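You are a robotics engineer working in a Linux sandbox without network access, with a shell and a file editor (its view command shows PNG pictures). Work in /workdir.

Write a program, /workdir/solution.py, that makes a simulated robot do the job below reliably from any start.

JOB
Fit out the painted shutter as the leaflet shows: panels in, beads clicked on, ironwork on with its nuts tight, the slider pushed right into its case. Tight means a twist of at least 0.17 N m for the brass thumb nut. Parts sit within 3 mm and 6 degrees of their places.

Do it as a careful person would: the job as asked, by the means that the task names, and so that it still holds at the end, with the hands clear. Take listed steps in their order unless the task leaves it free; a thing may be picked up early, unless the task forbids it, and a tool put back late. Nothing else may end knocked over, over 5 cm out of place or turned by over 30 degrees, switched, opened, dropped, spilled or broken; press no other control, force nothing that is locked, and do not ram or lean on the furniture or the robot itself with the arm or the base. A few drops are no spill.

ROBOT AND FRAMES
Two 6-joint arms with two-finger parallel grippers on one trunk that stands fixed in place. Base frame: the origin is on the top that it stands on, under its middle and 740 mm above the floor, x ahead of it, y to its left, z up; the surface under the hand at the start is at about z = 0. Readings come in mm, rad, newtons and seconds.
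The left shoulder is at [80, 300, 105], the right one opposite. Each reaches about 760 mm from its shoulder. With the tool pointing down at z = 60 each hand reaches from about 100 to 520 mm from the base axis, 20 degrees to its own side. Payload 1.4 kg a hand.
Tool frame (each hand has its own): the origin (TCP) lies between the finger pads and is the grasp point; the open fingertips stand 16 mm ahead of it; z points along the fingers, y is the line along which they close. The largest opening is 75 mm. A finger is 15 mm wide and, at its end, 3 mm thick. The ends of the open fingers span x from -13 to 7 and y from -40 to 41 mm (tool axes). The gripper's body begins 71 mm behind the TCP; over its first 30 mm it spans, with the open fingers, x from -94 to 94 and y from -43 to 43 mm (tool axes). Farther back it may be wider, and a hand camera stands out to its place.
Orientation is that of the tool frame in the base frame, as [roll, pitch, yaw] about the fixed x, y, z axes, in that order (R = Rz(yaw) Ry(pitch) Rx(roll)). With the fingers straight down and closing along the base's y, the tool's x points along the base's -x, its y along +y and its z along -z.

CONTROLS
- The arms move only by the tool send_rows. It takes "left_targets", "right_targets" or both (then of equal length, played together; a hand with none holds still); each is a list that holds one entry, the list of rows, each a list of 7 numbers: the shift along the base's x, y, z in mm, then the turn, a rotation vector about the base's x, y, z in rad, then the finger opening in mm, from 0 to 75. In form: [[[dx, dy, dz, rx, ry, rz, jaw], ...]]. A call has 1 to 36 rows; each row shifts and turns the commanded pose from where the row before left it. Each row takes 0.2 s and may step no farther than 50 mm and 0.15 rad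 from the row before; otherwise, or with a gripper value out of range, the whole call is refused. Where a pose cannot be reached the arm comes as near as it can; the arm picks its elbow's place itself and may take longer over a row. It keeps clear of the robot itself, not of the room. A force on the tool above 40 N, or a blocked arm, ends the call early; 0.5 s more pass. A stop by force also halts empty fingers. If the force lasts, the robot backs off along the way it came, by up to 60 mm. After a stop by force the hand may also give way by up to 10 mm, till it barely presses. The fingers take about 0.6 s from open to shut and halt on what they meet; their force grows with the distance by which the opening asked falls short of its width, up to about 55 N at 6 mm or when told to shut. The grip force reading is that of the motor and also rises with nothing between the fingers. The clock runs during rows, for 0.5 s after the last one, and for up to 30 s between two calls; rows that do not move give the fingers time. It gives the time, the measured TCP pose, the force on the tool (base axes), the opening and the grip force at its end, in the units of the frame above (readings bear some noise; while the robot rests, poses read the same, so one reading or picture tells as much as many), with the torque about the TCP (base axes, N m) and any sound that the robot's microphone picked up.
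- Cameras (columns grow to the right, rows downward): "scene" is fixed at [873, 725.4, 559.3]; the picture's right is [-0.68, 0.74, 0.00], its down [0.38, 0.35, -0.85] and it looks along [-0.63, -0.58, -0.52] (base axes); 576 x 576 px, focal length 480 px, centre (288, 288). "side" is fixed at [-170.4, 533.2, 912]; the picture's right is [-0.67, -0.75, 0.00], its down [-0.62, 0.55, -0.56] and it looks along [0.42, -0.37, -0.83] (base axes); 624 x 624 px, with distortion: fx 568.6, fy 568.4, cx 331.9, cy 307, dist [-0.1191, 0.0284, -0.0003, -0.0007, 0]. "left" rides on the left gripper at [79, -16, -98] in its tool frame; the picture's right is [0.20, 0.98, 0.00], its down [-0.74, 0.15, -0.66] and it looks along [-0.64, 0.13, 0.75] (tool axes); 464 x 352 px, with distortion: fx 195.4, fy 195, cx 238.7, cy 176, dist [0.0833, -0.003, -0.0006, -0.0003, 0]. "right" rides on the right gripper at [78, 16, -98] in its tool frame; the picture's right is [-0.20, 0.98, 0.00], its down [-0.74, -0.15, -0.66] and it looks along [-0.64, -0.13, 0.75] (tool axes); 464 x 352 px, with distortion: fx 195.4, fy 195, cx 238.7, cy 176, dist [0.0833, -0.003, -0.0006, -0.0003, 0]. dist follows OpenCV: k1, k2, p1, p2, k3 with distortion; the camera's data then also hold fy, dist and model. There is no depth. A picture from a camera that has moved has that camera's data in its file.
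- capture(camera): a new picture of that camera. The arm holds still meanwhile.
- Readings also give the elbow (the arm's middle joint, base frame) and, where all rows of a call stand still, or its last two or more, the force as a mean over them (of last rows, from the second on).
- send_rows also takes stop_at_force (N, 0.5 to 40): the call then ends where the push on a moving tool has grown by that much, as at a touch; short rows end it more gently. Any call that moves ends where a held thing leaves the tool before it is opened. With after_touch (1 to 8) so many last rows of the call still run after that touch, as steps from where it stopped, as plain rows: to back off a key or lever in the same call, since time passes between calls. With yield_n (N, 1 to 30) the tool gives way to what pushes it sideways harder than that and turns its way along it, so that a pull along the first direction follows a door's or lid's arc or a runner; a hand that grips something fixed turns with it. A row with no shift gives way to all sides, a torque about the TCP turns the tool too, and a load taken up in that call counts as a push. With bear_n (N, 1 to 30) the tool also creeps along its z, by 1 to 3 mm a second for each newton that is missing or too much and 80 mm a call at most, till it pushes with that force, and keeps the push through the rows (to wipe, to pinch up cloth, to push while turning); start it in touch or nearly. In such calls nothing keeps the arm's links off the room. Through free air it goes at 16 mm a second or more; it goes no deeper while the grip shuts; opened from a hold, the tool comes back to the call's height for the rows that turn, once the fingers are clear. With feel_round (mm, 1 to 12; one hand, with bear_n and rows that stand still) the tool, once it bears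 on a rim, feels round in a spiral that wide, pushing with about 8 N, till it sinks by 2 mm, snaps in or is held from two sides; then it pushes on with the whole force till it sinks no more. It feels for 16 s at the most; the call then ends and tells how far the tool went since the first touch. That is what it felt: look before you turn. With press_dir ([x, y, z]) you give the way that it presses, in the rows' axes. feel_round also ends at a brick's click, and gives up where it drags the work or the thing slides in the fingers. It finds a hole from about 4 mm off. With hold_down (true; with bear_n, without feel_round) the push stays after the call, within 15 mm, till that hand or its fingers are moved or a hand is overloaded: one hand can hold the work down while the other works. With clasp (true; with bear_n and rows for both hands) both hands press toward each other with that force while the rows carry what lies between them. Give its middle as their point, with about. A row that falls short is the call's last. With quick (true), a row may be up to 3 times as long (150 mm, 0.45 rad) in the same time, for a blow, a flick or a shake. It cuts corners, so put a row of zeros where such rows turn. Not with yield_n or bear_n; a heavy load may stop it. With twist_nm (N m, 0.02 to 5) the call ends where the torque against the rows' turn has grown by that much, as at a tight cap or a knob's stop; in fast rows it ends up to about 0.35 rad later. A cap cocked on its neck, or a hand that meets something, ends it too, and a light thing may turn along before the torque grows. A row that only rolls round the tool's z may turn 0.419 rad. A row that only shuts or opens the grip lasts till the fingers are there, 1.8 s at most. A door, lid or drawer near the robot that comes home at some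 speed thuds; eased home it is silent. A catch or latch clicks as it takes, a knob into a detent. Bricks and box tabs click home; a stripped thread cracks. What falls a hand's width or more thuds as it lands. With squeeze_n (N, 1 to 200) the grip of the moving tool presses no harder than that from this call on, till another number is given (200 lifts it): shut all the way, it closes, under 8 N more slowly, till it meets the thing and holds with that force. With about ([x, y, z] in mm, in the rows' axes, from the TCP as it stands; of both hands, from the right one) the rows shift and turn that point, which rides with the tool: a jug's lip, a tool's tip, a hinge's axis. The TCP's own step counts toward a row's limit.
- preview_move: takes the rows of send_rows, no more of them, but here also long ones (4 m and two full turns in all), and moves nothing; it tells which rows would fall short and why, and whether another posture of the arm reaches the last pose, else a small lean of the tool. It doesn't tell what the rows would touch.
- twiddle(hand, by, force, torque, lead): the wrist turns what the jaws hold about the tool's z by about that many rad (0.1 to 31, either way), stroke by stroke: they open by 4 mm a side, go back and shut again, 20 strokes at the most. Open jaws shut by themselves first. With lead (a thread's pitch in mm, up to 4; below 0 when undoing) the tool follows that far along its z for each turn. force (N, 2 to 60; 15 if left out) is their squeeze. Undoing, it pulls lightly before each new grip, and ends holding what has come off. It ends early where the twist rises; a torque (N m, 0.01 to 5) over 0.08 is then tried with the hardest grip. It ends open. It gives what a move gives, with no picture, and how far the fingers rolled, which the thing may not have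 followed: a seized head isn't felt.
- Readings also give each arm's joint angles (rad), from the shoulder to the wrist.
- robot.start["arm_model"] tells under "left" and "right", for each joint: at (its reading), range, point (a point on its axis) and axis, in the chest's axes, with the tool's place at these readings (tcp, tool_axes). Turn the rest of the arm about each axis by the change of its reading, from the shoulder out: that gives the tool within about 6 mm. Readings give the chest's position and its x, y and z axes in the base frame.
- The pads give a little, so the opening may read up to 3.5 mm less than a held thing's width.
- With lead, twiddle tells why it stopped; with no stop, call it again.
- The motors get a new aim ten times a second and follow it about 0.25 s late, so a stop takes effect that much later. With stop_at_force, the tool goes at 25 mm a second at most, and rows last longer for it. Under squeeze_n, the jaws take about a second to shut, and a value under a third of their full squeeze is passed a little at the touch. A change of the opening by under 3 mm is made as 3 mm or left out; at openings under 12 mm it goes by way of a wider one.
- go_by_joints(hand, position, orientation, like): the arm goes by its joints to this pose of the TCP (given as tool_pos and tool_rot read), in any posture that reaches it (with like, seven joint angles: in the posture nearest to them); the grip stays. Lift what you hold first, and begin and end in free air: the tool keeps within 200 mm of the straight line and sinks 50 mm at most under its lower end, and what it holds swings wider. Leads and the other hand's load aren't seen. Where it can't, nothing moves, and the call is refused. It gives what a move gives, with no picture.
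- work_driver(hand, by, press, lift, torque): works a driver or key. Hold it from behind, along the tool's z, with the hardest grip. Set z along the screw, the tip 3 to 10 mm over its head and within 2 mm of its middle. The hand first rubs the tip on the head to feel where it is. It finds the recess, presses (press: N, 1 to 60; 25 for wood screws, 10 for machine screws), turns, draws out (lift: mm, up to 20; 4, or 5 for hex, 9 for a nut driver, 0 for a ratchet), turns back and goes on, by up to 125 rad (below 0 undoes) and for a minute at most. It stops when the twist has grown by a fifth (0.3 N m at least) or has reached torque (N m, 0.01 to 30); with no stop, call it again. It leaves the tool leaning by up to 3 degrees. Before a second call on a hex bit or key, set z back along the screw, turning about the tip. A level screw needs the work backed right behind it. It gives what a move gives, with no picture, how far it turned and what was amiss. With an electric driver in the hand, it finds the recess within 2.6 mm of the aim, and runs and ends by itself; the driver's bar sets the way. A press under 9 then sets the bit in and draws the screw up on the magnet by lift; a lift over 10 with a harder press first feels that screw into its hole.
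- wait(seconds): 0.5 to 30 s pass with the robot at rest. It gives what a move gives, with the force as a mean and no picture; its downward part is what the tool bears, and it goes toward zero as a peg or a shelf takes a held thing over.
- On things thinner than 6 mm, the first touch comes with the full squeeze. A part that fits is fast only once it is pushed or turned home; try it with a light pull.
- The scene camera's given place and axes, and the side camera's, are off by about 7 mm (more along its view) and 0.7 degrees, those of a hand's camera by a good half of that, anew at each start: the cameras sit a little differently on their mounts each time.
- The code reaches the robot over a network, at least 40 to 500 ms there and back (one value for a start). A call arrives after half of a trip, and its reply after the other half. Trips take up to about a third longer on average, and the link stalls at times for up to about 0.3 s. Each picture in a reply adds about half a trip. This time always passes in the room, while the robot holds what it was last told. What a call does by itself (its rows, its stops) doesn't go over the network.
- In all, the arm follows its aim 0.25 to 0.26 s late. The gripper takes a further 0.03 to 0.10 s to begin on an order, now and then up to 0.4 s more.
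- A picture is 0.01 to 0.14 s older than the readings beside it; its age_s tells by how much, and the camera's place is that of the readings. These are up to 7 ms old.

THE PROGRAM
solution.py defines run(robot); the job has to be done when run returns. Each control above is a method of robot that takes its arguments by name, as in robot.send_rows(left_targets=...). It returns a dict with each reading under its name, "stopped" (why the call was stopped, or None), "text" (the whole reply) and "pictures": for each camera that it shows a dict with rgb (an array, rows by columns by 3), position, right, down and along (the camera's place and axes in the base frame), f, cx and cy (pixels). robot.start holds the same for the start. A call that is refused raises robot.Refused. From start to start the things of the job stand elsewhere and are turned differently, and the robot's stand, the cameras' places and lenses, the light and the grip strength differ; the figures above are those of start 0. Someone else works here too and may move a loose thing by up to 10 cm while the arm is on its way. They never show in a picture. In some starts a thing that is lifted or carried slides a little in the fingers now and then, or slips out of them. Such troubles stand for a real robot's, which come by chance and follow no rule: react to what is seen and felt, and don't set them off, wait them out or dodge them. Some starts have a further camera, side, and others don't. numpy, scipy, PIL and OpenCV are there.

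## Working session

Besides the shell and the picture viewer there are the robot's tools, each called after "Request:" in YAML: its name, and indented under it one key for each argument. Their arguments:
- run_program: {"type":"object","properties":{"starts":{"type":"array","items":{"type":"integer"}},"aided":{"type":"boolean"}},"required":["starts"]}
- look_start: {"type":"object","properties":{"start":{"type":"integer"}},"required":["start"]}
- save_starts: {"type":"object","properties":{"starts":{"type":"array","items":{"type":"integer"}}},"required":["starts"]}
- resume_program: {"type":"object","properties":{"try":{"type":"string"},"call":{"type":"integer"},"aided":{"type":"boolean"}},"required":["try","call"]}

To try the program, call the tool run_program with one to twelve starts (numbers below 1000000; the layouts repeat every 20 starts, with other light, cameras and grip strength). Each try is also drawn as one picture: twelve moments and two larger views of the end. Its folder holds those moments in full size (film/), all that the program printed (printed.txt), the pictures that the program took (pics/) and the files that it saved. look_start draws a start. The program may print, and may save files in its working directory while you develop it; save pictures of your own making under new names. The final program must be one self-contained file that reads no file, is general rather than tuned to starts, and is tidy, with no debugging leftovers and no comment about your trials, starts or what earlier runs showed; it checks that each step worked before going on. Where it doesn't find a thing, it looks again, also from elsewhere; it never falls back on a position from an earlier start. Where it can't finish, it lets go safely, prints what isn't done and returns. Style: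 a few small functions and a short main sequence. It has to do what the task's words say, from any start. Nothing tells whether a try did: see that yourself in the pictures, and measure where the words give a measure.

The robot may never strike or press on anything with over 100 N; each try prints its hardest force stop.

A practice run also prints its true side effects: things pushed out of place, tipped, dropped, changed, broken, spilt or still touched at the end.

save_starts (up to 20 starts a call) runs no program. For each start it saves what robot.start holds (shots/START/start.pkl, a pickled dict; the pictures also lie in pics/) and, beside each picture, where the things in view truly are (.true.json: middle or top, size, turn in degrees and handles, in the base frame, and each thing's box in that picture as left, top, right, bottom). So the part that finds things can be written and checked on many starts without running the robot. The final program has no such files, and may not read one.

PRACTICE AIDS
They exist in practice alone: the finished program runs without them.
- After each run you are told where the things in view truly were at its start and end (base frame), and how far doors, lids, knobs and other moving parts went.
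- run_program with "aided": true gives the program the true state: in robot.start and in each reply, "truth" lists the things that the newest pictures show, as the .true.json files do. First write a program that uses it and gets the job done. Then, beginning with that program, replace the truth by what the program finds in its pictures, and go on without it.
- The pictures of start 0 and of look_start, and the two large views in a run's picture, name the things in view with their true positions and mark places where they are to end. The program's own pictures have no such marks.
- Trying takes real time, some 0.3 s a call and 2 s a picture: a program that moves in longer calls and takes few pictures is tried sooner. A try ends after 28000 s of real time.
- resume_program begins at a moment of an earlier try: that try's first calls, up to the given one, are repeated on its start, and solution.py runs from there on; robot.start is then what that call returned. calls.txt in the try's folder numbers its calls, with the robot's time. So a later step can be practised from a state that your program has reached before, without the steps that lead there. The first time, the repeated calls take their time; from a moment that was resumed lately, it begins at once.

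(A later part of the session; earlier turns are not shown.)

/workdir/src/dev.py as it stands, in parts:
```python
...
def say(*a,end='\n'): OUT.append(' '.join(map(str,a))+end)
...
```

Request:
run_program:
  starts: [0,1,2,3,5,7,8,10,11,15,17,19]
  aided: true

```text
start 0: the program ran to its end; ended at 481 s after 237 calls; force stops 0; side effects: none; picture: runs/007_start0/film.png
truly, at the start (base frame, mm): orange shutter panel middle [219.0, 464.0, 20.0], turned -128.0 degrees; orange shutter panel middle [364.0, 495.0, 20.0], turned 170.0 degrees; black shutter hinge middle [495.0, 479.0, 17.0], turned 46.0 degrees; black shutter hinge middle [512.0, 339.0, 17.0], turned 35.0 degrees; black bow handle middle [512.0, 170.0, 31.0], turned -90.0 degrees; black tower bolt case middle [512.0, -39.0, 18.0], turned -90.0 degrees; tower bolt slider middle [512.0, -252.0, 26.0], turned -90.0 degrees; long teal bead strip middle [302.0, -240.0, 16.0], turned -90.0 degrees; long teal bead strip middle [350.0, -240.0, 16.0], turned -90.0 degrees; long teal bead strip middle [398.0, -240.0, 16.0], turned -90.0 degrees; long teal bead strip middle [446.0, -240.0, 16.0], turned -90.0 degrees; short teal bead strip middle [206.0, 350.0, 16.0], turned -86.0 degrees; short teal bead strip middle [239.0, 308.0, 16.0], turned -90.0 degrees; short teal bead strip middle [394.0, 374.0, 16.0], turned -43.0 degrees; short teal bead strip middle [361.0, 308.0, 16.0], turned -90.0 degrees; brass thumb nut middle [215.0, -307.0, 19.0], turned 72.0 degrees
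truly, at the end (base frame, mm): orange shutter panel middle [219.0, 464.0, 20.0], turned -128.0 degrees; orange shutter panel middle [364.0, 495.0, 20.0], turned 170.0 degrees; black shutter hinge middle [495.0, 480.0, 17.0], turned 46.0 degrees; black shutter hinge middle [512.0, 339.0, 17.0], turned 35.0 degrees; black bow handle middle [512.0, 170.0, 31.0], turned -90.0 degrees; black tower bolt case middle [233.0, -49.0, 46.0], turned -90.0 degrees; tower bolt slider middle [233.0, -85.0, 58.0], turned -90.0 degrees; long teal bead strip middle [302.0, -240.0, 16.0], turned -90.0 degrees; long teal bead strip middle [350.0, -240.0, 16.0], turned -90.0 degrees; long teal bead strip middle [398.0, -240.0, 16.0], turned -90.0 degrees; long teal bead strip middle [446.0, -240.0, 16.0], turned -90.0 degrees; short teal bead strip middle [206.0, 350.0, 16.0], turned -86.0 degrees; short teal bead strip middle [239.0, 308.0, 16.0], turned -90.0 degrees; short teal bead strip middle [394.0, 374.0, 16.0], turned -43.0 degrees; short teal bead strip middle [361.0, 308.0, 16.0], turned -90.0 degrees; brass thumb nut middle [234.0, 21.0, 51.0], turned 104.0 degrees
CRASH

start 1: the program ran to its end; ended at 369 s after 178 calls; force stops 0; side effects: none; picture: runs/007_start1/film.png
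truly, at the start (base frame, mm): orange shutter panel middle [239.0, 397.0, 20.0], turned -90.0 degrees; orange shutter panel middle [361.0, 397.0, 20.0], turned -90.0 degrees; black shutter hinge middle [475.0, 443.0, 17.0], turned -69.0 degrees; black shutter hinge middle [482.0, 302.0, 17.0], turned -90.0 degrees; black bow handle middle [479.0, 127.0, 31.0], turned -89.0 degrees; black tower bolt case middle [512.0, -89.0, 18.0], turned -90.0 degrees; tower bolt slider middle [512.0, -302.0, 26.0], turned -90.0 degrees; long teal bead strip middle [302.0, -290.0, 16.0], turned -90.0 degrees; long teal bead strip middle [350.0, -290.0, 16.0], turned -90.0 degrees; long teal bead strip middle [398.0, -290.0, 16.0], turned -90.0 degrees; long teal bead strip middle [446.0, -290.0, 16.0], turned -90.0 degrees; short teal bead strip middle [239.0, 305.0, 16.0], turned -90.0 degrees; short teal bead strip middle [126.0, 217.0, 7.0], turned 2.0 degrees; short teal bead strip middle [361.0, 305.0, 16.0], turned -90.0 degrees; short teal bead strip middle [361.0, 258.0, 16.0], turned -90.0 degrees; brass thumb nut middle [233.0, -347.0, 19.0], turned -36.0 degrees
truly, at the end (base frame, mm): orange shutter panel middle [239.0, 397.0, 20.0], turned -90.0 degrees; orange shutter panel middle [361.0, 397.0, 20.0], turned -90.0 degrees; black shutter hinge middle [475.0, 443.0, 17.0], turned -69.0 degrees; black shutter hinge middle [430.0, 139.0, 45.0], turned -90.0 degrees; black bow handle middle [233.0, 111.0, 59.0], turned -90.0 degrees; black tower bolt case middle [512.0, -89.0, 18.0], turned -90.0 degrees; tower bolt slider middle [512.0, -303.0, 26.0], turned -90.0 degrees; long teal bead strip middle [302.0, -290.0, 16.0], turned -90.0 degrees; long teal bead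 strip middle [350.0, -290.0, 16.0], turned -90.0 degrees; long teal bead strip middle [398.0, -290.0, 16.0], turned -90.0 degrees; long teal bead strip middle [446.0, -290.0, 16.0], turned -90.0 degrees; short teal bead strip middle [239.0, 305.0, 16.0], turned -90.0 degrees; short teal bead strip middle [126.0, 217.0, 7.0], turned 2.0 degrees; short teal bead strip middle [361.0, 305.0, 16.0], turned -90.0 degrees; short teal bead strip middle [361.0, 258.0, 16.0], turned -90.0 degrees; brass thumb nut middle [234.0, 30.0, 51.0], turned -22.0 degrees

start 2: the program ran to its end; ended at 184 s after 92 calls; force stops 0; side effects: none; picture: runs/007_start2/film.png
truly, at the start (base frame, mm): orange shutter panel middle [239.0, 447.0, 20.0], turned -90.0 degrees; orange shutter panel middle [361.0, 447.0, 20.0], turned -90.0 degrees; black shutter hinge middle [490.0, 493.0, 17.0], turned -97.0 degrees; black shutter hinge middle [476.0, 370.0, 17.0], turned 118.0 degrees; black bow handle middle [501.0, 170.0, 31.0], turned 99.0 degrees; black tower bolt case middle [512.0, -39.0, 18.0], turned -90.0 degrees; tower bolt slider middle [504.0, -242.0, 26.0], turned 69.0 degrees; long teal bead strip middle [302.0, -240.0, 16.0], turned -90.0 degrees; long teal bead strip middle [350.0, -240.0, 16.0], turned -90.0 degrees; long teal bead strip middle [398.0, -240.0, 16.0], turned -90.0 degrees; long teal bead strip middle [446.0, -240.0, 16.0], turned -90.0 degrees; short teal bead strip middle [219.0, 331.0, 16.0], turned 17.0 degrees; short teal bead strip middle [164.0, 187.0, 9.0], turned -153.0 degrees; short teal bead strip middle [361.0, 355.0, 16.0], turned -90.0 degrees; short teal bead strip middle [350.0, 306.0, 16.0], turned 83.0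 degrees; brass thumb nut middle [247.0, -307.0, 19.0], turned -143.0 degrees
truly, at the end (base frame, mm): orange shutter panel middle [239.0, 447.0, 20.0], turned -90.0 degrees; orange shutter panel middle [361.0, 447.0, 20.0], turned -90.0 degrees; black shutter hinge middle [490.0, 493.0, 17.0], turned -97.0 degrees; black shutter hinge middle [476.0, 370.0, 17.0], turned 118.0 degrees; black bow handle middle [501.0, 170.0, 31.0], turned 99.0 degrees; black tower bolt case middle [512.0, -39.0, 18.0], turned -90.0 degrees; tower bolt slider middle [504.0, -242.0, 26.0], turned 69.0 degrees; long teal bead strip middle [302.0, -240.0, 16.0], turned -90.0 degrees; long teal bead strip middle [350.0, -240.0, 16.0], turned -90.0 degrees; long teal bead strip middle [398.0, -240.0, 16.0], turned -90.0 degrees; long teal bead strip middle [446.0, -240.0, 16.0], turned -90.0 degrees; short teal bead strip middle [219.0, 331.0, 16.0], turned 17.0 degrees; short teal bead strip middle [121.0, 182.0, 7.0], turned -87.0 degrees; short teal bead strip middle [361.0, 355.0, 16.0], turned -90.0 degrees; short teal bead strip middle [327.0, 210.0, 44.0], turned 90.0 degrees; brass thumb nut middle [247.0, -307.0, 19.0], turned -142.0 degrees

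start 3: the program ran to its end; ended at 312 s after 143 calls; force stops 0; side effects: none; picture: runs/007_start3/film.png
truly, at the start (base frame, mm): orange shutter panel middle [241.0, 449.0, 20.0], turned -7.0 degrees; orange shutter panel middle [361.0, 497.0, 20.0], turned -90.0 degrees; black shutter hinge middle [522.0, 512.0, 17.0], turned 76.0 degrees; black shutter hinge middle [482.0, 402.0, 17.0], turned -90.0 degrees; black bow handle middle [512.0, 220.0, 31.0], turned -90.0 degrees; black tower bolt case middle [506.0, -73.0, 18.0], turned -85.0 degrees; tower bolt slider middle [510.0, -262.0, 26.0], turned -87.0 degrees; long teal bead strip middle [302.0, -190.0, 16.0], turned -90.0 degrees; long teal bead strip middle [350.0, -190.0, 16.0], turned -90.0 degrees; long teal bead strip middle [398.0, -190.0, 16.0], turned -90.0 degrees; long teal bead strip middle [446.0, -190.0, 16.0], turned -90.0 degrees; short teal bead strip middle [156.0, 298.0, 12.0], turned -29.0 degrees; short teal bead strip middle [239.0, 358.0, 16.0], turned -90.0 degrees; short teal bead strip middle [437.0, 560.0, 16.0], turned 14.0 degrees; short teal bead strip middle [361.0, 358.0, 16.0], turned -90.0 degrees; brass thumb nut middle [219.0, -271.0, 19.0], turned -87.0 degrees
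truly, at the end (base frame, mm): orange shutter panel middle [241.0, 449.0, 20.0], turned -7.0 degrees; orange shutter panel middle [361.0, 497.0, 20.0], turned -90.0 degrees; black shutter hinge middle [522.0, 512.0, 17.0], turned 76.0 degrees; black shutter hinge middle [431.0, -9.0, 45.0], turned -90.0 degrees; black bow handle middle [512.0, 220.0, 31.0], turned -90.0 degrees; black tower bolt case middle [506.0, -73.0, 18.0], turned -85.0 degrees; tower bolt slider middle [510.0, -262.0, 26.0], turned -87.0 degrees; long teal bead strip middle [302.0, -190.0, 16.0], turned -90.0 degrees; long teal bead strip middle [350.0, -190.0, 16.0], turned -90.0 degrees; long teal bead strip middle [398.0, -190.0, 16.0], turned -90.0 degrees; long teal bead strip middle [446.0, -190.0, 16.0], turned -90.0 degrees; short teal bead strip middle [156.0, 298.0, 12.0], turned -29.0 degrees; short teal bead strip middle [239.0, 358.0, 16.0], turned -90.0 degrees; short teal bead strip middle [437.0, 560.0, 16.0], turned 14.0 degrees; short teal bead strip middle [361.0, 358.0, 16.0], turned -90.0 degrees; brass thumb nut middle [219.0, -271.0, 19.0], turned -87.0 degrees

start 5: the program ran to its end; ended at 242 s after 149 calls; force stops 0; side effects: none; picture: runs/007_start5/film.png
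truly, at the start (base frame, mm): orange shutter panel middle [222.0, 189.0, 20.0], turned 86.0 degrees; orange shutter panel middle [354.0, 164.0, 20.0], turned -6.0 degrees; black shutter hinge middle [494.0, 147.0, 17.0], turned 81.0 degrees; black shutter hinge middle [482.0, 52.0, 17.0], turned -90.0 degrees; black bow handle middle [512.0, -130.0, 31.0], turned -90.0 degrees; black tower bolt case middle [512.0, -339.0, 18.0], turned -90.0 degrees; tower bolt slider middle [512.0, -552.0, 26.0], turned -90.0 degrees; long teal bead strip middle [302.0, -540.0, 16.0], turned -90.0 degrees; long teal bead strip middle [350.0, -540.0, 16.0], turned -90.0 degrees; long teal bead strip middle [398.0, -540.0, 16.0], turned -90.0 degrees; long teal bead strip middle [446.0, -540.0, 16.0], turned -90.0 degrees; short teal bead strip middle [239.0, 55.0, 16.0], turned -90.0 degrees; short teal bead strip middle [167.0, -50.0, 13.0], turned 13.0 degrees; short teal bead strip middle [361.0, 55.0, 16.0], turned -90.0 degrees; short teal bead strip middle [261.0, 87.0, 16.0], turned -91.0 degrees; brass thumb nut middle [248.0, -612.0, 19.0], turned -41.0 degrees
truly, at the end (base frame, mm): orange shutter panel middle [222.0, 189.0, 20.0], turned 86.0 degrees; orange shutter panel middle [354.0, 164.0, 20.0], turned -6.0 degrees; black shutter hinge middle [494.0, 147.0, 17.0], turned 81.0 degrees; black shutter hinge middle [482.0, 52.0, 17.0], turned -90.0 degrees; black bow handle middle [512.0, -130.0, 31.0], turned -90.0 degrees; black tower bolt case middle [512.0, -339.0, 18.0], turned -90.0 degrees; tower bolt slider middle [512.0, -552.0, 26.0], turned -90.0 degrees; long teal bead strip middle [302.0, -540.0, 16.0], turned -90.0 degrees; long teal bead strip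 middle [350.0, -540.0, 16.0], turned -90.0 degrees; long teal bead strip middle [398.0, -540.0, 16.0], turned -90.0 degrees; long teal bead strip middle [446.0, -540.0, 16.0], turned -90.0 degrees; short teal bead strip middle [327.0, -260.0, 44.0], turned -89.0 degrees; short teal bead strip middle [327.0, -210.0, 44.0], turned -90.0 degrees; short teal bead strip middle [327.0, -90.0, 44.0], turned -90.0 degrees; short teal bead strip middle [327.0, -380.0, 44.0], turned -90.0 degrees; brass thumb nut middle [248.0, -612.0, 19.0], turned -41.0 degrees

start 7: the program ran to its end; ended at 734 s after 243 calls; force stops 0; side effects: none; picture: runs/007_start7/film.png
truly, at the start (base frame, mm): orange shutter panel middle [208.0, 423.0, 20.0], turned 74.0 degrees; orange shutter panel middle [366.0, 539.0, 11.0], turned 154.0 degrees; black shutter hinge middle [492.0, 421.0, 17.0], turned 175.0 degrees; black shutter hinge middle [482.0, 302.0, 17.0], turned -90.0 degrees; black bow handle middle [512.0, 120.0, 31.0], turned -90.0 degrees; black tower bolt case middle [512.0, -89.0, 18.0], turned -90.0 degrees; tower bolt slider middle [512.0, -302.0, 26.0], turned -90.0 degrees; long teal bead strip middle [302.0, -290.0, 16.0], turned -90.0 degrees; long teal bead strip middle [350.0, -290.0, 16.0], turned -90.0 degrees; long teal bead strip middle [398.0, -290.0, 16.0], turned -90.0 degrees; long teal bead strip middle [446.0, -290.0, 16.0], turned -90.0 degrees; short teal bead strip middle [239.0, 305.0, 16.0], turned -90.0 degrees; short teal bead strip middle [239.0, 258.0, 16.0], turned -90.0 degrees; short teal bead strip middle [361.0, 305.0, 16.0], turned -90.0 degrees; short teal bead strip middle [361.0, 367.0, 16.0], turned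 -100.0 degrees; brass thumb nut middle [253.0, -367.0, 19.0], turned 82.0 degrees
truly, at the end (base frame, mm): orange shutter panel middle [208.0, 423.0, 20.0], turned 74.0 degrees; orange shutter panel middle [366.0, 539.0, 11.0], turned 154.0 degrees; black shutter hinge middle [492.0, 421.0, 17.0], turned 175.0 degrees; black shutter hinge middle [482.0, 302.0, 17.0], turned -90.0 degrees; black bow handle middle [512.0, 120.0, 31.0], turned -90.0 degrees; black tower bolt case middle [234.0, -98.0, 46.0], turned -90.0 degrees; tower bolt slider middle [234.0, -135.0, 58.0], turned -91.0 degrees; long teal bead strip middle [302.0, -290.0, 16.0], turned -90.0 degrees; long teal bead strip middle [350.0, -290.0, 16.0], turned -90.0 degrees; long teal bead strip middle [398.0, -290.0, 16.0], turned -90.0 degrees; long teal bead strip middle [446.0, -290.0, 16.0], turned -90.0 degrees; short teal bead strip middle [239.0, 305.0, 16.0], turned -90.0 degrees; short teal bead strip middle [239.0, 258.0, 16.0], turned -90.0 degrees; short teal bead strip middle [361.0, 305.0, 16.0], turned -90.0 degrees; short teal bead strip middle [361.0, 367.0, 16.0], turned -100.0 degrees; brass thumb nut middle [234.0, -30.0, 51.0], turned 106.0 degrees
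CRASH

start 8: the program ran to its end; ended at 234 s after 150 calls; force stops 0; side effects: none; picture: runs/007_start8/film.png
truly, at the start (base frame, mm): orange shutter panel middle [239.0, 497.0, 20.0], turned -90.0 degrees; orange shutter panel middle [361.0, 497.0, 20.0], turned -90.0 degrees; black shutter hinge middle [477.0, 497.0, 17.0], turned 163.0 degrees; black shutter hinge middle [482.0, 402.0, 17.0], turned -90.0 degrees; black bow handle middle [512.0, 220.0, 31.0], turned -90.0 degrees; black tower bolt case middle [512.0, 11.0, 18.0], turned -90.0 degrees; tower bolt slider middle [496.0, -153.0, 26.0], turned 94.0 degrees; long teal bead strip middle [302.0, -190.0, 16.0], turned -90.0 degrees; long teal bead strip middle [350.0, -190.0, 16.0], turned -90.0 degrees; long teal bead strip middle [398.0, -190.0, 16.0], turned -90.0 degrees; long teal bead strip middle [446.0, -190.0, 16.0], turned -90.0 degrees; short teal bead strip middle [239.0, 405.0, 16.0], turned -90.0 degrees; short teal bead strip middle [239.0, 358.0, 16.0], turned -90.0 degrees; short teal bead strip middle [361.0, 405.0, 16.0], turned -90.0 degrees; short teal bead strip middle [398.0, 643.0, 7.0], turned 92.0 degrees; brass thumb nut middle [231.0, -319.0, 19.0], turned 16.0 degrees
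truly, at the end (base frame, mm): orange shutter panel middle [239.0, 497.0, 20.0], turned -90.0 degrees; orange shutter panel middle [361.0, 497.0, 20.0], turned -90.0 degrees; black shutter hinge middle [477.0, 497.0, 17.0], turned 163.0 degrees; black shutter hinge middle [482.0, 402.0, 17.0], turned -90.0 degrees; black bow handle middle [512.0, 220.0, 31.0], turned -90.0 degrees; black tower bolt case middle [512.0, 11.0, 18.0], turned -90.0 degrees; tower bolt slider middle [496.0, -153.0, 26.0], turned 94.0 degrees; long teal bead strip middle [277.0, 200.0, 44.0], turned -90.0 degrees; long teal bead strip middle [377.0, 30.0, 44.0], turned -90.0 degrees; long teal bead strip middle [377.0, 200.0, 44.0], turned -90.0 degrees; long teal bead strip middle [277.0, 30.0, 44.0], turned -90.0 degrees; short teal bead strip middle [239.0, 405.0, 16.0], turned -90.0 degrees; short teal bead strip middle [239.0, 358.0, 16.0], turned -90.0 degrees; short teal bead strip middle [361.0, 405.0, 16.0], turned -90.0 degrees; short teal bead strip middle [398.0, 643.0, 7.0], turned 92.0 degrees; brass thumb nut middle [231.0, -319.0, 19.0], turned 16.0 degrees

start 10: the program ran to its end; ended at 259 s after 162 calls; force stops 0; side effects: none; picture: runs/007_start10/film.png
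truly, at the start (base frame, mm): orange shutter panel middle [211.0, 363.0, 20.0], turned 123.0 degrees; orange shutter panel middle [363.0, 426.0, 19.0], turned 66.0 degrees; black shutter hinge middle [479.0, 346.0, 17.0], turned 84.0 degrees; black shutter hinge middle [482.0, 252.0, 17.0], turned -90.0 degrees; black bow handle middle [512.0, 89.0, 31.0], turned -89.0 degrees; black tower bolt case middle [512.0, -139.0, 18.0], turned -90.0 degrees; tower bolt slider middle [512.0, -352.0, 26.0], turned -90.0 degrees; long teal bead strip middle [302.0, -340.0, 16.0], turned -90.0 degrees; long teal bead strip middle [350.0, -340.0, 16.0], turned -90.0 degrees; long teal bead strip middle [398.0, -340.0, 16.0], turned -90.0 degrees; long teal bead strip middle [446.0, -340.0, 16.0], turned -90.0 degrees; short teal bead strip middle [200.0, 236.0, 16.0], turned 65.0 degrees; short teal bead strip middle [124.0, 111.0, 7.0], turned -157.0 degrees; short teal bead strip middle [361.0, 255.0, 16.0], turned -90.0 degrees; short teal bead strip middle [361.0, 208.0, 16.0], turned -90.0 degrees; brass thumb nut middle [216.0, -440.0, 19.0], turned 58.0 degrees
truly, at the end (base frame, mm): orange shutter panel middle [327.0, 50.0, 38.0], turned 90.0 degrees; orange shutter panel middle [327.0, -120.0, 38.0], turned -90.0 degrees; black shutter hinge middle [479.0, 346.0, 17.0], turned 84.0 degrees; black shutter hinge middle [482.0, 252.0, 17.0], turned -90.0 degrees; black bow handle middle [512.0, 89.0, 31.0], turned -89.0 degrees; black tower bolt case middle [512.0, -139.0, 18.0], turned -90.0 degrees; tower bolt slider middle [512.0, -353.0, 26.0], turned -90.0 degrees; long teal bead strip middle [277.0, 50.0, 44.0], turned -90.0 degrees; long teal bead strip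 middle [377.0, 50.0, 44.0], turned -90.0 degrees; long teal bead strip middle [398.0, -340.0, 16.0], turned -90.0 degrees; long teal bead strip middle [446.0, -340.0, 16.0], turned -90.0 degrees; short teal bead strip middle [200.0, 236.0, 16.0], turned 65.0 degrees; short teal bead strip middle [124.0, 111.0, 7.0], turned -157.0 degrees; short teal bead strip middle [361.0, 255.0, 16.0], turned -90.0 degrees; short teal bead strip middle [361.0, 208.0, 16.0], turned -90.0 degrees; brass thumb nut middle [216.0, -440.0, 19.0], turned 59.0 degrees

start 11: the program ran to its end; ended at 420 s after 203 calls; force stops 0; side effects: none; picture: runs/007_start11/film.png
truly, at the start (base frame, mm): orange shutter panel middle [169.0, 566.0, 20.0], turned 136.0 degrees; orange shutter panel middle [311.0, 547.0, 20.0], turned -90.0 degrees; black shutter hinge middle [456.0, 567.0, 17.0], turned 59.0 degrees; black shutter hinge middle [424.0, 452.0, 17.0], turned -2.0 degrees; black bow handle middle [462.0, 270.0, 31.0], turned -90.0 degrees; black tower bolt case middle [462.0, 61.0, 18.0], turned -90.0 degrees; tower bolt slider middle [436.0, -173.0, 26.0], turned -91.0 degrees; long teal bead strip middle [252.0, -140.0, 16.0], turned -90.0 degrees; long teal bead strip middle [300.0, -140.0, 16.0], turned -90.0 degrees; long teal bead strip middle [348.0, -140.0, 16.0], turned -90.0 degrees; long teal bead strip middle [396.0, -140.0, 16.0], turned -90.0 degrees; short teal bead strip middle [163.0, 448.0, 16.0], turned -91.0 degrees; short teal bead strip middle [189.0, 408.0, 16.0], turned -90.0 degrees; short teal bead strip middle [311.0, 455.0, 16.0], turned -90.0 degrees; short teal bead strip middle [311.0, 408.0, 16.0], turned -90.0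 degrees; brass thumb nut middle [181.0, -235.0, 19.0], turned 159.0 degrees
truly, at the end (base frame, mm): orange shutter panel middle [169.0, 566.0, 20.0], turned 136.0 degrees; orange shutter panel middle [311.0, 547.0, 20.0], turned -90.0 degrees; black shutter hinge middle [456.0, 567.0, 17.0], turned 59.0 degrees; black shutter hinge middle [425.0, 452.0, 17.0], turned -2.0 degrees; black bow handle middle [230.0, 117.0, 46.0], turned 94.0 degrees; black tower bolt case middle [462.0, 61.0, 18.0], turned -90.0 degrees; tower bolt slider middle [436.0, -173.0, 26.0], turned -91.0 degrees; long teal bead strip middle [252.0, -140.0, 16.0], turned -90.0 degrees; long teal bead strip middle [300.0, -140.0, 16.0], turned -90.0 degrees; long teal bead strip middle [348.0, -140.0, 16.0], turned -90.0 degrees; long teal bead strip middle [396.0, -140.0, 16.0], turned -90.0 degrees; short teal bead strip middle [163.0, 448.0, 16.0], turned -91.0 degrees; short teal bead strip middle [189.0, 408.0, 16.0], turned -90.0 degrees; short teal bead strip middle [311.0, 455.0, 16.0], turned -90.0 degrees; short teal bead strip middle [311.0, 408.0, 16.0], turned -90.0 degrees; brass thumb nut middle [181.0, -235.0, 19.0], turned 159.0 degrees
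CRASH

start 15: the program ran to its end; ended at 626 s after 272 calls; force stops 0; side effects: none; picture: runs/007_start15/film.png
truly, at the start (base frame, mm): orange shutter panel middle [176.0, 522.0, 20.0], turned 70.0 degrees; orange shutter panel middle [311.0, 497.0, 20.0], turned -90.0 degrees; black shutter hinge middle [432.0, 510.0, 17.0], turned -90.0 degrees; black shutter hinge middle [452.0, 404.0, 17.0], turned -169.0 degrees; black bow handle middle [462.0, 220.0, 31.0], turned -90.0 degrees; black tower bolt case middle [462.0, 11.0, 18.0], turned -90.0 degrees; tower bolt slider middle [462.0, -202.0, 26.0], turned -90.0 degrees; long teal bead strip middle [252.0, -190.0, 16.0], turned -90.0 degrees; long teal bead strip middle [300.0, -190.0, 16.0], turned -90.0 degrees; long teal bead strip middle [348.0, -190.0, 16.0], turned -90.0 degrees; long teal bead strip middle [396.0, -190.0, 16.0], turned -90.0 degrees; short teal bead strip middle [189.0, 405.0, 16.0], turned -90.0 degrees; short teal bead strip middle [189.0, 358.0, 16.0], turned -90.0 degrees; short teal bead strip middle [224.0, 646.0, 7.0], turned 46.0 degrees; short teal bead strip middle [311.0, 358.0, 16.0], turned -90.0 degrees; brass thumb nut middle [174.0, -252.0, 19.0], turned -166.0 degrees
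truly, at the end (base frame, mm): orange shutter panel middle [176.0, 522.0, 20.0], turned 70.0 degrees; orange shutter panel middle [311.0, 497.0, 20.0], turned -90.0 degrees; black shutter hinge middle [432.0, 510.0, 17.0], turned -90.0 degrees; black shutter hinge middle [452.0, 404.0, 17.0], turned -169.0 degrees; black bow handle middle [462.0, 220.0, 31.0], turned -90.0 degrees; black tower bolt case middle [184.0, 1.0, 46.0], turned -89.0 degrees; tower bolt slider middle [462.0, -202.0, 26.0], turned -90.0 degrees; long teal bead strip middle [252.0, -190.0, 16.0], turned -90.0 degrees; long teal bead strip middle [300.0, -190.0, 16.0], turned -90.0 degrees; long teal bead strip middle [348.0, -190.0, 16.0], turned -90.0 degrees; long teal bead strip middle [396.0, -190.0, 16.0], turned -90.0 degrees; short teal bead strip middle [189.0, 405.0, 16.0], turned -90.0 degrees; short teal bead strip middle [189.0, 358.0, 16.0], turned -90.0 degrees; short teal bead strip middle [224.0, 646.0, 7.0], turned 46.0 degrees; short teal bead strip middle [311.0, 358.0, 16.0], turned -90.0 degrees; brass thumb nut middle [213.0, 79.0, 49.0], turned 158.0 degrees
CRASH

start 17: the program ran to its end; ended at 227 s after 118 calls; force stops 0; side effects: none; picture: runs/007_start17/film.png
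truly, at the start (base frame, mm): orange shutter panel middle [221.0, 202.0, 20.0], turned -170.0 degrees; orange shutter panel middle [370.0, 241.0, 17.0], turned -113.0 degrees; black shutter hinge middle [511.0, 201.0, 17.0], turned 68.0 degrees; black shutter hinge middle [481.0, 85.0, 17.0], turned 68.0 degrees; black bow handle middle [512.0, -130.0, 31.0], turned -90.0 degrees; black tower bolt case middle [512.0, -339.0, 18.0], turned -90.0 degrees; tower bolt slider middle [512.0, -552.0, 26.0], turned -90.0 degrees; long teal bead strip middle [302.0, -540.0, 16.0], turned -90.0 degrees; long teal bead strip middle [350.0, -540.0, 16.0], turned -90.0 degrees; long teal bead strip middle [398.0, -540.0, 16.0], turned -90.0 degrees; long teal bead strip middle [446.0, -540.0, 16.0], turned -90.0 degrees; short teal bead strip middle [140.0, -69.0, 12.0], turned -81.0 degrees; short teal bead strip middle [207.0, 7.0, 16.0], turned -100.0 degrees; short teal bead strip middle [361.0, 55.0, 16.0], turned -90.0 degrees; short teal bead strip middle [361.0, 8.0, 16.0], turned -90.0 degrees; brass thumb nut middle [238.0, -663.0, 19.0], turned -151.0 degrees
truly, at the end (base frame, mm): orange shutter panel middle [221.0, 202.0, 20.0], turned -170.0 degrees; orange shutter panel middle [370.0, 241.0, 17.0], turned -113.0 degrees; black shutter hinge middle [511.0, 201.0, 17.0], turned 68.0 degrees; black shutter hinge middle [481.0, 85.0, 17.0], turned 68.0 degrees; black bow handle middle [512.0, -130.0, 31.0], turned -90.0 degrees; black tower bolt case middle [512.0, -339.0, 18.0], turned -90.0 degrees; tower bolt slider middle [512.0, -552.0, 26.0], turned -90.0 degrees; long teal bead strip middle [302.0, -540.0, 16.0], turned -90.0 degrees; long teal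 bead strip middle [350.0, -540.0, 16.0], turned -90.0 degrees; long teal bead strip middle [398.0, -540.0, 16.0], turned -90.0 degrees; long teal bead strip middle [446.0, -540.0, 16.0], turned -90.0 degrees; short teal bead strip middle [140.0, -69.0, 12.0], turned -81.0 degrees; short teal bead strip middle [207.0, 7.0, 16.0], turned -100.0 degrees; short teal bead strip middle [361.0, 55.0, 16.0], turned -90.0 degrees; short teal bead strip middle [361.0, 8.0, 16.0], turned -90.0 degrees; brass thumb nut middle [238.0, -663.0, 19.0], turned -151.0 degrees
CRASH

start 19: the program ran to its end; ended at 242 s after 154 calls; force stops 0; side effects: none; picture: runs/007_start19/film.png
truly, at the start (base frame, mm): orange shutter panel middle [239.0, 447.0, 20.0], turned -90.0 degrees; orange shutter panel middle [361.0, 447.0, 20.0], turned -90.0 degrees; black shutter hinge middle [472.0, 486.0, 17.0], turned 167.0 degrees; black shutter hinge middle [476.0, 332.0, 17.0], turned 112.0 degrees; black bow handle middle [512.0, 170.0, 31.0], turned -90.0 degrees; black tower bolt case middle [512.0, -39.0, 18.0], turned -90.0 degrees; tower bolt slider middle [512.0, -252.0, 26.0], turned -90.0 degrees; long teal bead strip middle [302.0, -240.0, 16.0], turned -90.0 degrees; long teal bead strip middle [350.0, -240.0, 16.0], turned -90.0 degrees; long teal bead strip middle [398.0, -240.0, 16.0], turned -90.0 degrees; long teal bead strip middle [446.0, -240.0, 16.0], turned -90.0 degrees; short teal bead strip middle [160.0, 220.0, 9.0], turned 7.0 degrees; short teal bead strip middle [239.0, 308.0, 16.0], turned -90.0 degrees; short teal bead strip middle [361.0, 355.0, 16.0], turned -90.0 degrees; short teal bead strip middle [361.0, 308.0, 16.0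], turned -90.0 degrees; brass thumb nut middle [233.0, -331.0, 19.0], turned 96.0 degrees
truly, at the end (base frame, mm): orange shutter panel middle [239.0, 447.0, 20.0], turned -90.0 degrees; orange shutter panel middle [361.0, 447.0, 20.0], turned -90.0 degrees; black shutter hinge middle [472.0, 486.0, 17.0], turned 167.0 degrees; black shutter hinge middle [476.0, 332.0, 17.0], turned 113.0 degrees; black bow handle middle [512.0, 170.0, 31.0], turned -90.0 degrees; black tower bolt case middle [512.0, -39.0, 18.0], turned -90.0 degrees; tower bolt slider middle [512.0, -253.0, 26.0], turned -90.0 degrees; long teal bead strip middle [302.0, -240.0, 16.0], turned -90.0 degrees; long teal bead strip middle [350.0, -240.0, 16.0], turned -90.0 degrees; long teal bead strip middle [398.0, -240.0, 16.0], turned -90.0 degrees; long teal bead strip middle [446.0, -240.0, 16.0], turned -90.0 degrees; short teal bead strip middle [160.0, 220.0, 9.0], turned 7.0 degrees; short teal bead strip middle [327.0, 210.0, 44.0], turned -91.0 degrees; short teal bead strip middle [361.0, 355.0, 16.0], turned -90.0 degrees; short teal bead strip middle [361.0, 308.0, 16.0], turned -90.0 degrees; brass thumb nut middle [233.0, -331.0, 19.0], turned 96.0 degrees
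```

```bash
cd /workdir; ls runs | grep 007 | tr '\n' ' '; for s in 0 1 2 3 5 7 8 10 11 15 17 19; do echo "== $s $(tail -1 runs/007_start$s/say.txt) $(grep -c TROUBLE runs/007_start$s/say.txt) $(stat -c %y runs/007_start$s/say.txt | cut -c12-19)"; done; grep -v track runs/007_start0/say.txt | cut -c1-200
```

```text
007_start0 007_start1 007_start10 007_start11 007_start15 007_start17 007_start19 007_start2 007_start3 007_start5 007_start7 007_start8 == 0 calls 237 cpu 95 wall 528 sim 480.2 2 13:53:00
== 1 calls 178 cpu 59 wall 622 sim 368.4 2 13:53:45
== 2 calls 92 cpu 50 wall 175 sim 183.1 0 13:46:20
== 3 calls 143 cpu 57 wall 495 sim 311.6 0 13:51:45
== 5 calls 149 cpu 61 wall 302 sim 241.3 0 13:47:54
== 7 calls 243 cpu 88 wall 959 sim 733.7 4 13:59:08
== 8 calls 150 cpu 54 wall 297 sim 234.1 0 13:48:11
== 10 calls 162 cpu 57 wall 329 sim 259.2 1 13:48:15
== 11 calls 203 cpu 75 wall 739 sim 420.3 3 13:55:26
== 15 calls 272 cpu 96 wall 459 sim 625.6 18 13:51:51
== 17 calls 118 cpu 64 wall 166 sim 226.5 12 13:46:18
== 19 calls 154 cpu 59 wall 244 sim 242.0 0 13:47:31
0.80 0.79 0.71 0.72 0.43 0.37 [29.5 14.5 -1.6] [-0.  -0.9 -3.8  0.3  0.5  1.  -1.1  3.8]
0.78 0.71 0.80 0.76 0.65 0.66 [11.9 17.3 -2.3] [-0.1 -1.5 -1.8  0.7  0.9  1.8  0.4  0.6]
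start 0 missing ['short bead'] lon0.92 cas0.87 lon0.91 han0.84 lon0.90 lon0.87 pan0.86 sho0.89 sho0.89 sli0.81 hin0.82 sho0.84 pan0.76 nut0.86 hin0.78 nut0.83 nut0.83 nut0.80 nut0.78
case 26 right tilt 25 cost 0.7 (185.6 -103.7 8.9 0.0 0.0 -90.2) -> [ -93.  -114.    36.7]
  confirm 28 0.78 (-0.1 -0.5 -0.3 -0.1 -0.1 0.2) 0.78 (-0.2 -0.5 -0.2 -0.1 -0.1 0.2)
  near 0.70 [ 184.9 -103.1    8.5] at grip (-0.7 -0.5 -0.1 0.1 -0.3 -0.1) width 17.4 (-0.4 -0.0 0.1 -0.1 0.3 0.1)
  hover 48 (0.4 -0.4 15.1 -0.1 -0.1 -0.0)
  in? 51 (0.3 -0.2 0.0 0.4 0.7 -0.1) F[ 0.1 -0.6  6. ] w17.4 
  eased [ -93.1 -114.3   37.2] F[ 0.1 -0.4 -3.3] w17.4 
  result 57 0.73 (-0.2 -0.7 0.0 0.0 0.0 0.2) 0.73 (-0.2 -0.7 0.0 0.0 0.0 0.2)
nut 57 right tilt 0 cost 0.4 (-112.6 -372.1 9.0 0.0 0.0 0.1) -> [-93.  -45.   39.7]
  confirm 59 0.74 (0.2 -0.1 -0.1 0.0 -0.0 -0.7) 0.72 (-0.0 -0.2 -0.1 0.0 -0.0 -0.4)
  near 0.71 [-112.4 -372.     8.9] at grip (0.1 0.2 1.0 -0.0 0.2 -0.3) width 22.3 (-0.2 -0.2 1.2 -0.0 0.2 -0.4)
  hover 76 (0.2 -0.5 12.3 -0.0 -0.2 -0.1)
  in? 79 (1.1 -0.8 5.7 -0.2 -0.7 0.1) F[-2.   2.  13.1] w22.3 
  eased [-91.3 -44.7  46.4] F[-1.3 -0.5  0.7] w22.3 
  stroke 35 3
  turned 3.7 False [-0.11, 0.03, 0.02] (2.6 -1.4 -1.3 -0.5 0.2 -0.7) F[1.2 1.3 6.5] w22.9 
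  turned 7.7 False [0.02, -0.15, 0.03] (1.1 -0.3 1.6 0.8 -0.3 -1.1) F[-1.4  0.4 -0.3] w23.2 
  turned 11.7 False [0.04, 0.0, 0.03] (0.3 -0.6 -0.4 0.6 0.4 -0.6) F[ 0.6 -0.5  2.3] w22.9 
  turned 15.8 False [0.0, 0.01, 0.06] (-0.4 -0.2 0.8 0.6 0.4 -0.8) F[ 1.7  2.3 -0.2] w22.9 
  turned 19.8 False [-0.06, -0.01, 0.03] (0.2 -0.5 -1.1 0.1 0.4 -0.8) F[1.3 1.4 2. ] w23.2 
  turned 23.8 False [0.06, -0.09, 0.03] (0.2 -0.5 -0.1 0.8 0.2 -0.8) F[ 0.1  1.9 -0.5] w22.9 
  turned 27.9 False [-0.05, 0.06, 0.0] (0.1 -0.4 -0.4 0.5 0.2 -0.6) F[0.6 1.4 0.4] w23.2 
  turned 31.9 False [0.04, -0.05, 0.0] (-0.2 -0.2 0.4 0.6 0.3 -1.1) F[ 0.2  1.1 -0.1] w23.2 
  turned 35.9 False [-0.06, 0.07, 0.03] (0.6 -0.8 -0.6 0.4 0.4 -0.9) F[1.7 1.1 1. ] w22.9 
  turned 40.0 False [0.04, -0.02, 0.05] (0.2 -0.3 -0.3 0.6 0.1 -0.8) F[0.2 0.3 0.2] w23.2 
  turned 43.4 False [-0.08, -0.03, 0.0] (-14.6 -0.3 1.3 0.7 -3.7 2.7) F[0.3 1.1 0.4] w3.4 row 12: the held thing left the tool
  turned 43.5 True [0.03, 0.01, -0.01] (-2.0 -0.5 -1.2 -0.1 0.0 -3.0) F[0.1 1.6 2.3] w22.3 row 4: the torque grew by the amount asked
  result 109 0.51 (0.1 0.5 0.1 0.0 0.0 0.0) 0.51 (0.2 0.4 0.5 0.0 0.0 0.4)
slider 109 right tilt 0 cost 0.0 (184.8 -317.1 9.0 -0.0 -0.0 -89.9) -> [ -93.  -158.5   40.5]
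  confirm 111 0.71 (-1.6 -0.0 -0.1 -0.1 -0.1 -0.1) 0.71 (-1.6 -0.0 -0.0 -0.1 -0.0 -0.1)
  near 0.75 [ 184.8 -315.5    8.9] at grip (0.7 -0.8 -0.5 0.2 -0.2 0.2) width 14.9 (0.2 -0.1 0.9 0.2 -0.2 0.2)
  hover 132 (103.5 -0.3 0.0 -0.2 -0.1 -0.0)
  in? 135 (-8.6 -0.5 3.4 0.4 -3.3 -0.2) F[ 0.4 -6.5 -2.9] w14.9 
  pressed 26 [ -94.5 -148.9   53.5] F[  2.1 -16.9 -13.2] w14.9 
  eased [ -94.5 -149.6   49. ] F[ 1.6 -6.1 -4.6] w14.9 
  result 142 0.18 (0.5 1.0 -0.0 -0.0 0.0 -0.8) 0.41 (-1.7 2.9 14.2 -0.0 0.0 0.1)
  TROUBLE 142 it does not sit in its place F[-0.7 -0.4 -0.9] w74.7 
slider 143 right tilt 0 cost 0.0 (-90.1 -156.8 54.7 -0.0 0.0 -89.9) -> [ -93.  -158.5   40.5]
  confirm 145 0.00 (4.2 1.8 0.0 0.0 0.0 2.4) 0.00 (3.7 1.4 -0.0 0.1 0.0 1.7)
  TROUBLE 145 it is not where it was F[0.2 0.7 0.2] w74.7 
  search 148 slider []
  search 150 slider []
  search 152 slider []
  search 154 slider []
  search 156 slider []
  search 159 slider []
  search 161 slider []
  search 163 slider []
  search 165 slider []
  search 167 slider []
  search 169 slider []
  search 172 slider []
  search 174 slider []
  search 177 slider []
  search 179 slider []
  search 181 slider []
  search 183 slider []
  search 186 slider []
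  search 188 slider []
  search 191 slider []
  search 193 slider []
  search 195 slider []
  search 197 slider []
  search 200 slider []
  search 202 slider []
  search 204 slider []
  search 206 slider []
  search 208 slider []
  search 210 slider []
  search 213 slider []
  search 215 slider []
  search 217 slider []
  search 219 slider []
  search 222 slider []
  search 224 slider []
  search 227 slider []
  search 229 slider []
  search 231 slider []
  search 233 slider []
  search 235 slider []
  search 237 slider []
Traceback (most recent call last):
  File "solution.py", line 1309, in run
    try: main(R)
         ~~~~^^^
  File "solution.py", line 1354, in main
    job.fit(kind,STEPS[kind][int(t[-1])])
    ~~~~~~~^^^^^^^^^^^^^^^^^^^^^^^^^^^^^^
  File "solution.py", line 1253, in fit
    raise Trouble(mishap or "it was not found")
<run_path>.Trouble: it was not found

calls 237 cpu 95 wall 528 sim 480.2
```

```bash
cd /workdir
cat > sy.sh <<'E'
#!/bin/sh
# sy.sh RUN START [pattern to drop]
grep -v -E "track|search .* \[\]|^  File|^    |Traceback|${3:-zzzz}" /workdir/runs/$(printf %03d $1)_start$2/say.txt | sed -e 's/-0\.0\b/0/g; s/\b0\.0\b/0/g; s/  */ /g' | cut -c1-${W:-190}
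E
chmod +x sy.sh; for s in 1 11; do echo "=== $s"; ./sy.sh 7 $s "turned.*False.*w2[23].. $|eased"; done
```

```text
=== 1
0.76 0.74 0.69 0.73 0.46 0.61 [-2.8 29.1 -0.7] [ 0.1 -0.6 -1.7 0.2 -0.2 -3.4 -1.5 1. ]
0.82 0.78 0.79 0.80 0.55 0.77 [-24.9 20.1 -1.5] [ 0.1 -0.4 -3.8 -0. 0.2 -0.7 -1.5 2.6]
start 1 missing ['short bead'] cas0.88 lon0.91 lon0.89 lon0.88 lon0.88 pan0.84 pan0.83 hin0.87 han0.76 hin0.87 sho0.84 sli0.77 nut0.87 nut0.86 nut0.86 nut0.86 sho0.81 nut0.82 sho0.69
hinge 27 left tilt 10 cost 0.4 (155.5 287.2 8.9 0 0 -89.9) -> [103.1 125. 36.7]
 confirm 30 0.91 (-1.7 -2.1 0.3 0.1 0 0.3) 0.91 (-1.7 -2.1 0.4 0.1 0 0.3)
 near 0.90 [154.2 289.1 8.8] at grip (0.3 0.6 -0.3 0 -0.3 -0.1) width 49.4 (0.6 0.3 0.5 0.1 0.1 -0.3)
 TROUBLE 38 it slipped out of the fingers F[-0.9 0.2 -1. ] w0.0 row 2: the held thing left the tool
 search 42 hinge [(array([148.1, 428.3, 9. ]), np.float64(0.87)), (array([157.7, 287.2, 8.7]), np.float64(0.84))]
hinge 42 left tilt 10 cost 0.4 (157.7 287.2 8.7 -0.1 0 -89.0) -> [103.1 125. 36.7]
 confirm 44 0.91 (-0.8 -1.7 0.3 0.1 0 0.1) 0.91 (-0.8 -1.7 0.4 0.1 0 0.1)
 near 0.89 [156.2 287.9 8.9] at grip (-1.0 -0.2 0.2 0 -0.1 -0.1) width 49.2 (-0.6 -0.6 0.1 0 -0.1 0)
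 hover 65 (0.1 0.5 15.1 0.2 -0.1 0)
 in? 68 (-0.4 -0.7 -1.3 0.1 -0.2 0) F[ 0.1 -0.5 7.3] w49.2 
 result 74 0.86 (0.4 0.6 0.1 -0.1 0.1 -0.2) 0.85 (0.4 0.6 0.1 -0.1 0.1 -0.2)
handle 74 left tilt 20 cost 1.4 (152.6 111.8 9.0 0 0 90.6) -> [-93. 95. 36.7]
 confirm 76 0.18 (1.1 1.9 0 0 0 -1.6) 0.19 (0.7 1.3 0 0 -0.1 -2.2)
 TROUBLE 76 it is not where it was F[-0.1 1.9 -0.6] w75.0 
 search 79 handle [(array([152.8, 112.1, 9. ]), np.float64(0.8))]
handle 79 left tilt 20 cost 1.4 (152.8 112.1 9.0 0 0 90.5) -> [-93. 95. 36.7]
 confirm 81 0.42 (0.1 2.8 -0.1 0 -0.1 1.0) 0.42 (0.5 2.9 0 -0.1 0 1.0)
 near 0.44 [151.6 111.9 8.7] at grip (-0.4 1.2 -0.1 -0.1 0.1 0.3) width 10.2 (-0.5 0.9 0.3 -0.1 0.1 0.3)
 hover 97 (0.4 -0.6 15.4 0 0 0)
 in? 100 (-0.6 -0.1 0.5 -0.2 0.1 -0.1) F[0. 1.6 8.3] w10.2 
 result 106 0.43 (-0.8 0.1 0.1 -0.1 0.1 -0.3) 0.42 (-1.0 0.1 0.1 -0.1 0.1 -0.3)
nut 106 right tilt 0 cost 0.5 (-94.0 -361.8 9.0 0 0 -0.9) -> [-93. 15. 39.7]
 confirm 109 0.71 (0.1 -0.7 0 0 0 0.7) 0.73 (0.1 -0.7 0 0 0 1.3)
 near 0.78 [ -94.2 -363. 9.1] at grip (-0.5 -0.7 0.3 -0.1 -0.2 0.2) width 22.2 (-0.6 -0.7 0.7 -0.1 -0.2 0.1)
 hover 124 (0.1 -0.4 12.6 -0.2 0 -0.1)
 in? 127 (-0.5 -2.6 9.6 -0.5 -0.7 0.1) F[ 0. 0.9 11.4] w22.2 
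 in? 128 (-2.5 -0.6 9.7 -1.6 -1.2 -0.5) F[ 0.1 -1.4 6.4] w22.2 went since the first touch: [-0.5, 0.3, 0]
 in? 130 (-0.9 -4.9 9.9 -2.0 -1.6 0.3) F[-1.6 1.4 12.3] w22.2 
 in? 131 (2.5 -6.8 10.5 -0.9 -1.4 -0.1) F[-0.1 2.5 8.4] w22.2 went since the first touch: [4.1, -0.4, 0]
 in? 133 (2.0 -8.8 9.1 -1.5 -1.6 -0.1) F[-1.5 1.3 10.4] w22.2 
 hover 143 (0.3 0 12.9 0.1 -0.1 0.1)
 in? 146 (1.0 0.3 4.8 0.3 -0.7 0.1) F[0.3 1.4 9.9] w22.2 
 stroke 34 8
 turned 47.4 True [0.09, -0.01, -0.03] (0 -0.6 -0.5 0 0 -0.9) F[0.9 0.6 2.1] w22.4 row 4: the torque grew by the amount asked
 result 178 0.67 (-0.4 0.5 0.1 0 0 0) 0.68 (-0.3 0.4 0.3 0 0 0.1)
calls 178 cpu 59 wall 622 sim 368.4
=== 11
0.87 0.52 0.33 0.10 0.38 0.14 [ -5.8 -23.8 2.4] [-0.8 -0.1 1.7 0.9 0.3 0.4 2.2 -1.2]
0.68 0.74 0.77 0.80 0.81 0.79 [18.3 18.2 -3.8] [ 0.3 -0.3 0.2 -0.4 0.8 3.2 -0.5 0.9]
start 11 missing [] cas0.87 lon0.91 lon0.90 lon0.90 han0.82 lon0.88 sli0.85 sho0.87 hin0.82 nut0.89 nut0.88 pan0.75 nut0.85 hin0.78 nut0.84 nut0.81 pan0.65 sho0.64 sho0.60 sho0.56
handle 27 left tilt 0 cost 0 (185.3 116.7 9.0 0 -0.1 89.9) -> [-93. 95. 36.7]
 confirm 30 0.00 (2.1 -2.4 0 0.1 0 -2.8) 0.70 (-12.1 -14.7 0 0 0.1 -0.1)
 TROUBLE 30 it lies otherwise than it seemed F[-1.9 -0.3 -0.2] w75.0 
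handle 31 left tilt 0 cost 0 (200.0 104.6 9.0 0 0 89.8) -> [-93. 95. 36.7]
 confirm 33 0.60 (-1.3 2.5 0.1 0.2 -0.1 -0.1) 0.70 (-1.7 2.5 0.1 0.2 -0.2 -0.1)
 near 0.66 [197.6 101.9 9.4] at grip (0.3 0.8 -0.2 0.4 -0.2 0.1) width 10.2 (0.3 1.0 0.2 0.4 -0.2 0.1)
 hover 50 (0.3 0.1 15.2 0.4 0.1 0.2)
 in? 53 (-3.6 0.6 9.2 0.4 0.9 0.2) F[-0.7 -0.7 9.6] w10.2 
 in? 54 (-2.2 -0.3 8.5 1.3 1.2 -0.5) F[0.4 0.6 8.3] w10.2 went since the first touch: [-0.7, -1.5, -0.5]
 in? 56 (-2.9 0 8.2 1.2 0.9 -0.2) F[ 0.1 -1.5 9.6] w10.2 
 in? 57 (-7.6 -0.6 6.9 0 0.6 0.4) F[-3.1 -1.7 9.6] w10.2 went since the first touch: [-0.7, 4.1, -1.3]
 in? 59 (-7.5 -1.9 7.1 -0.4 1.2 0.3) F[-0.4 -0.2 8.6] w10.2 
 hover 68 (0.3 -0.1 15.3 0.1 0 0)
 in? 71 (-3.0 0.5 8.9 0.3 0.9 0.2) F[-1.5 0.3 6.5] w10.3 
 in? 72 (-3.7 1.1 8.7 0.4 2.0 0.5) F[-0.2 1.6 5. ] w10.3 went since the first touch: [0.6, 0.6, 0]
 in? 74 (-4.7 0.7 8.9 0.4 1.8 0.7) F[-0.3 -1.4 7.1] w10.3 
 in? 75 (-5.2 0.8 8.3 -0.3 0.3 3.1) F[-0.3 1.1 5.1] w10.3 went since the first touch: [0.9, 1.7, -1.0]
 in? 77 (-5.5 2.4 7.7 0.9 0.5 3.1) F[ 0.2 -3.9 10.4] w10.3 
 hover 89 (0.3 0.7 15.0 0 -0.1 -0.1)
 in? 92 (-0.2 0.5 13.7 0 -0.1 0) F[-1.6 -3.8 7.7] w10.3 
 in? 93 (-1.6 -0.1 8.2 -0.4 -0.3 2.1) F[ 0.5 -1. 8.5] w10.4 went since the first touch: [-0.6, 2.9, -4.9]
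 in? 95 (-1.8 0.4 8.2 0 -0.5 2.4) F[-0.4 -4.6 9.1] w10.4 
 in? 96 (-1.4 -0.6 7.5 -0.6 -3.1 2.2) F[-0.5 -2.9 10.5] w10.4 went since the first touch: [-0.8, 0.3, -1.2]
 in? 98 (-1.9 0.2 6.9 0.4 -1.5 2.7) F[-0.8 -1.5 5.5] w10.4 
 TROUBLE 100 it does not go in F[-0.7 0.6 -1.9] w10.4 
 set down (-5.1 0.3 12.3 0.1 1.3 -0.3) F[-1.1 0.6 0.7] w10.4 row 1: FORCE
 lies 111 0.00 (-1.5 1.7 0 0 0 1.6)
handle 111 left tilt 0 cost 0 (-88.3 -38.5 36.7 0 0 -88.4) -> [-93. 95. 36.7]
 confirm 113 0.00 (3.9 5.0 0 0 0 2.1) 0.10 (137.2 -139.0 -33.6 2.2 1.6 -141.9)
 TROUBLE 113 it is not where it was F[-0.2 -0.3 0.4] w75.0 
<run_path>.Trouble: it was not found

calls 203 cpu 75 wall 739 sim 420.3
```

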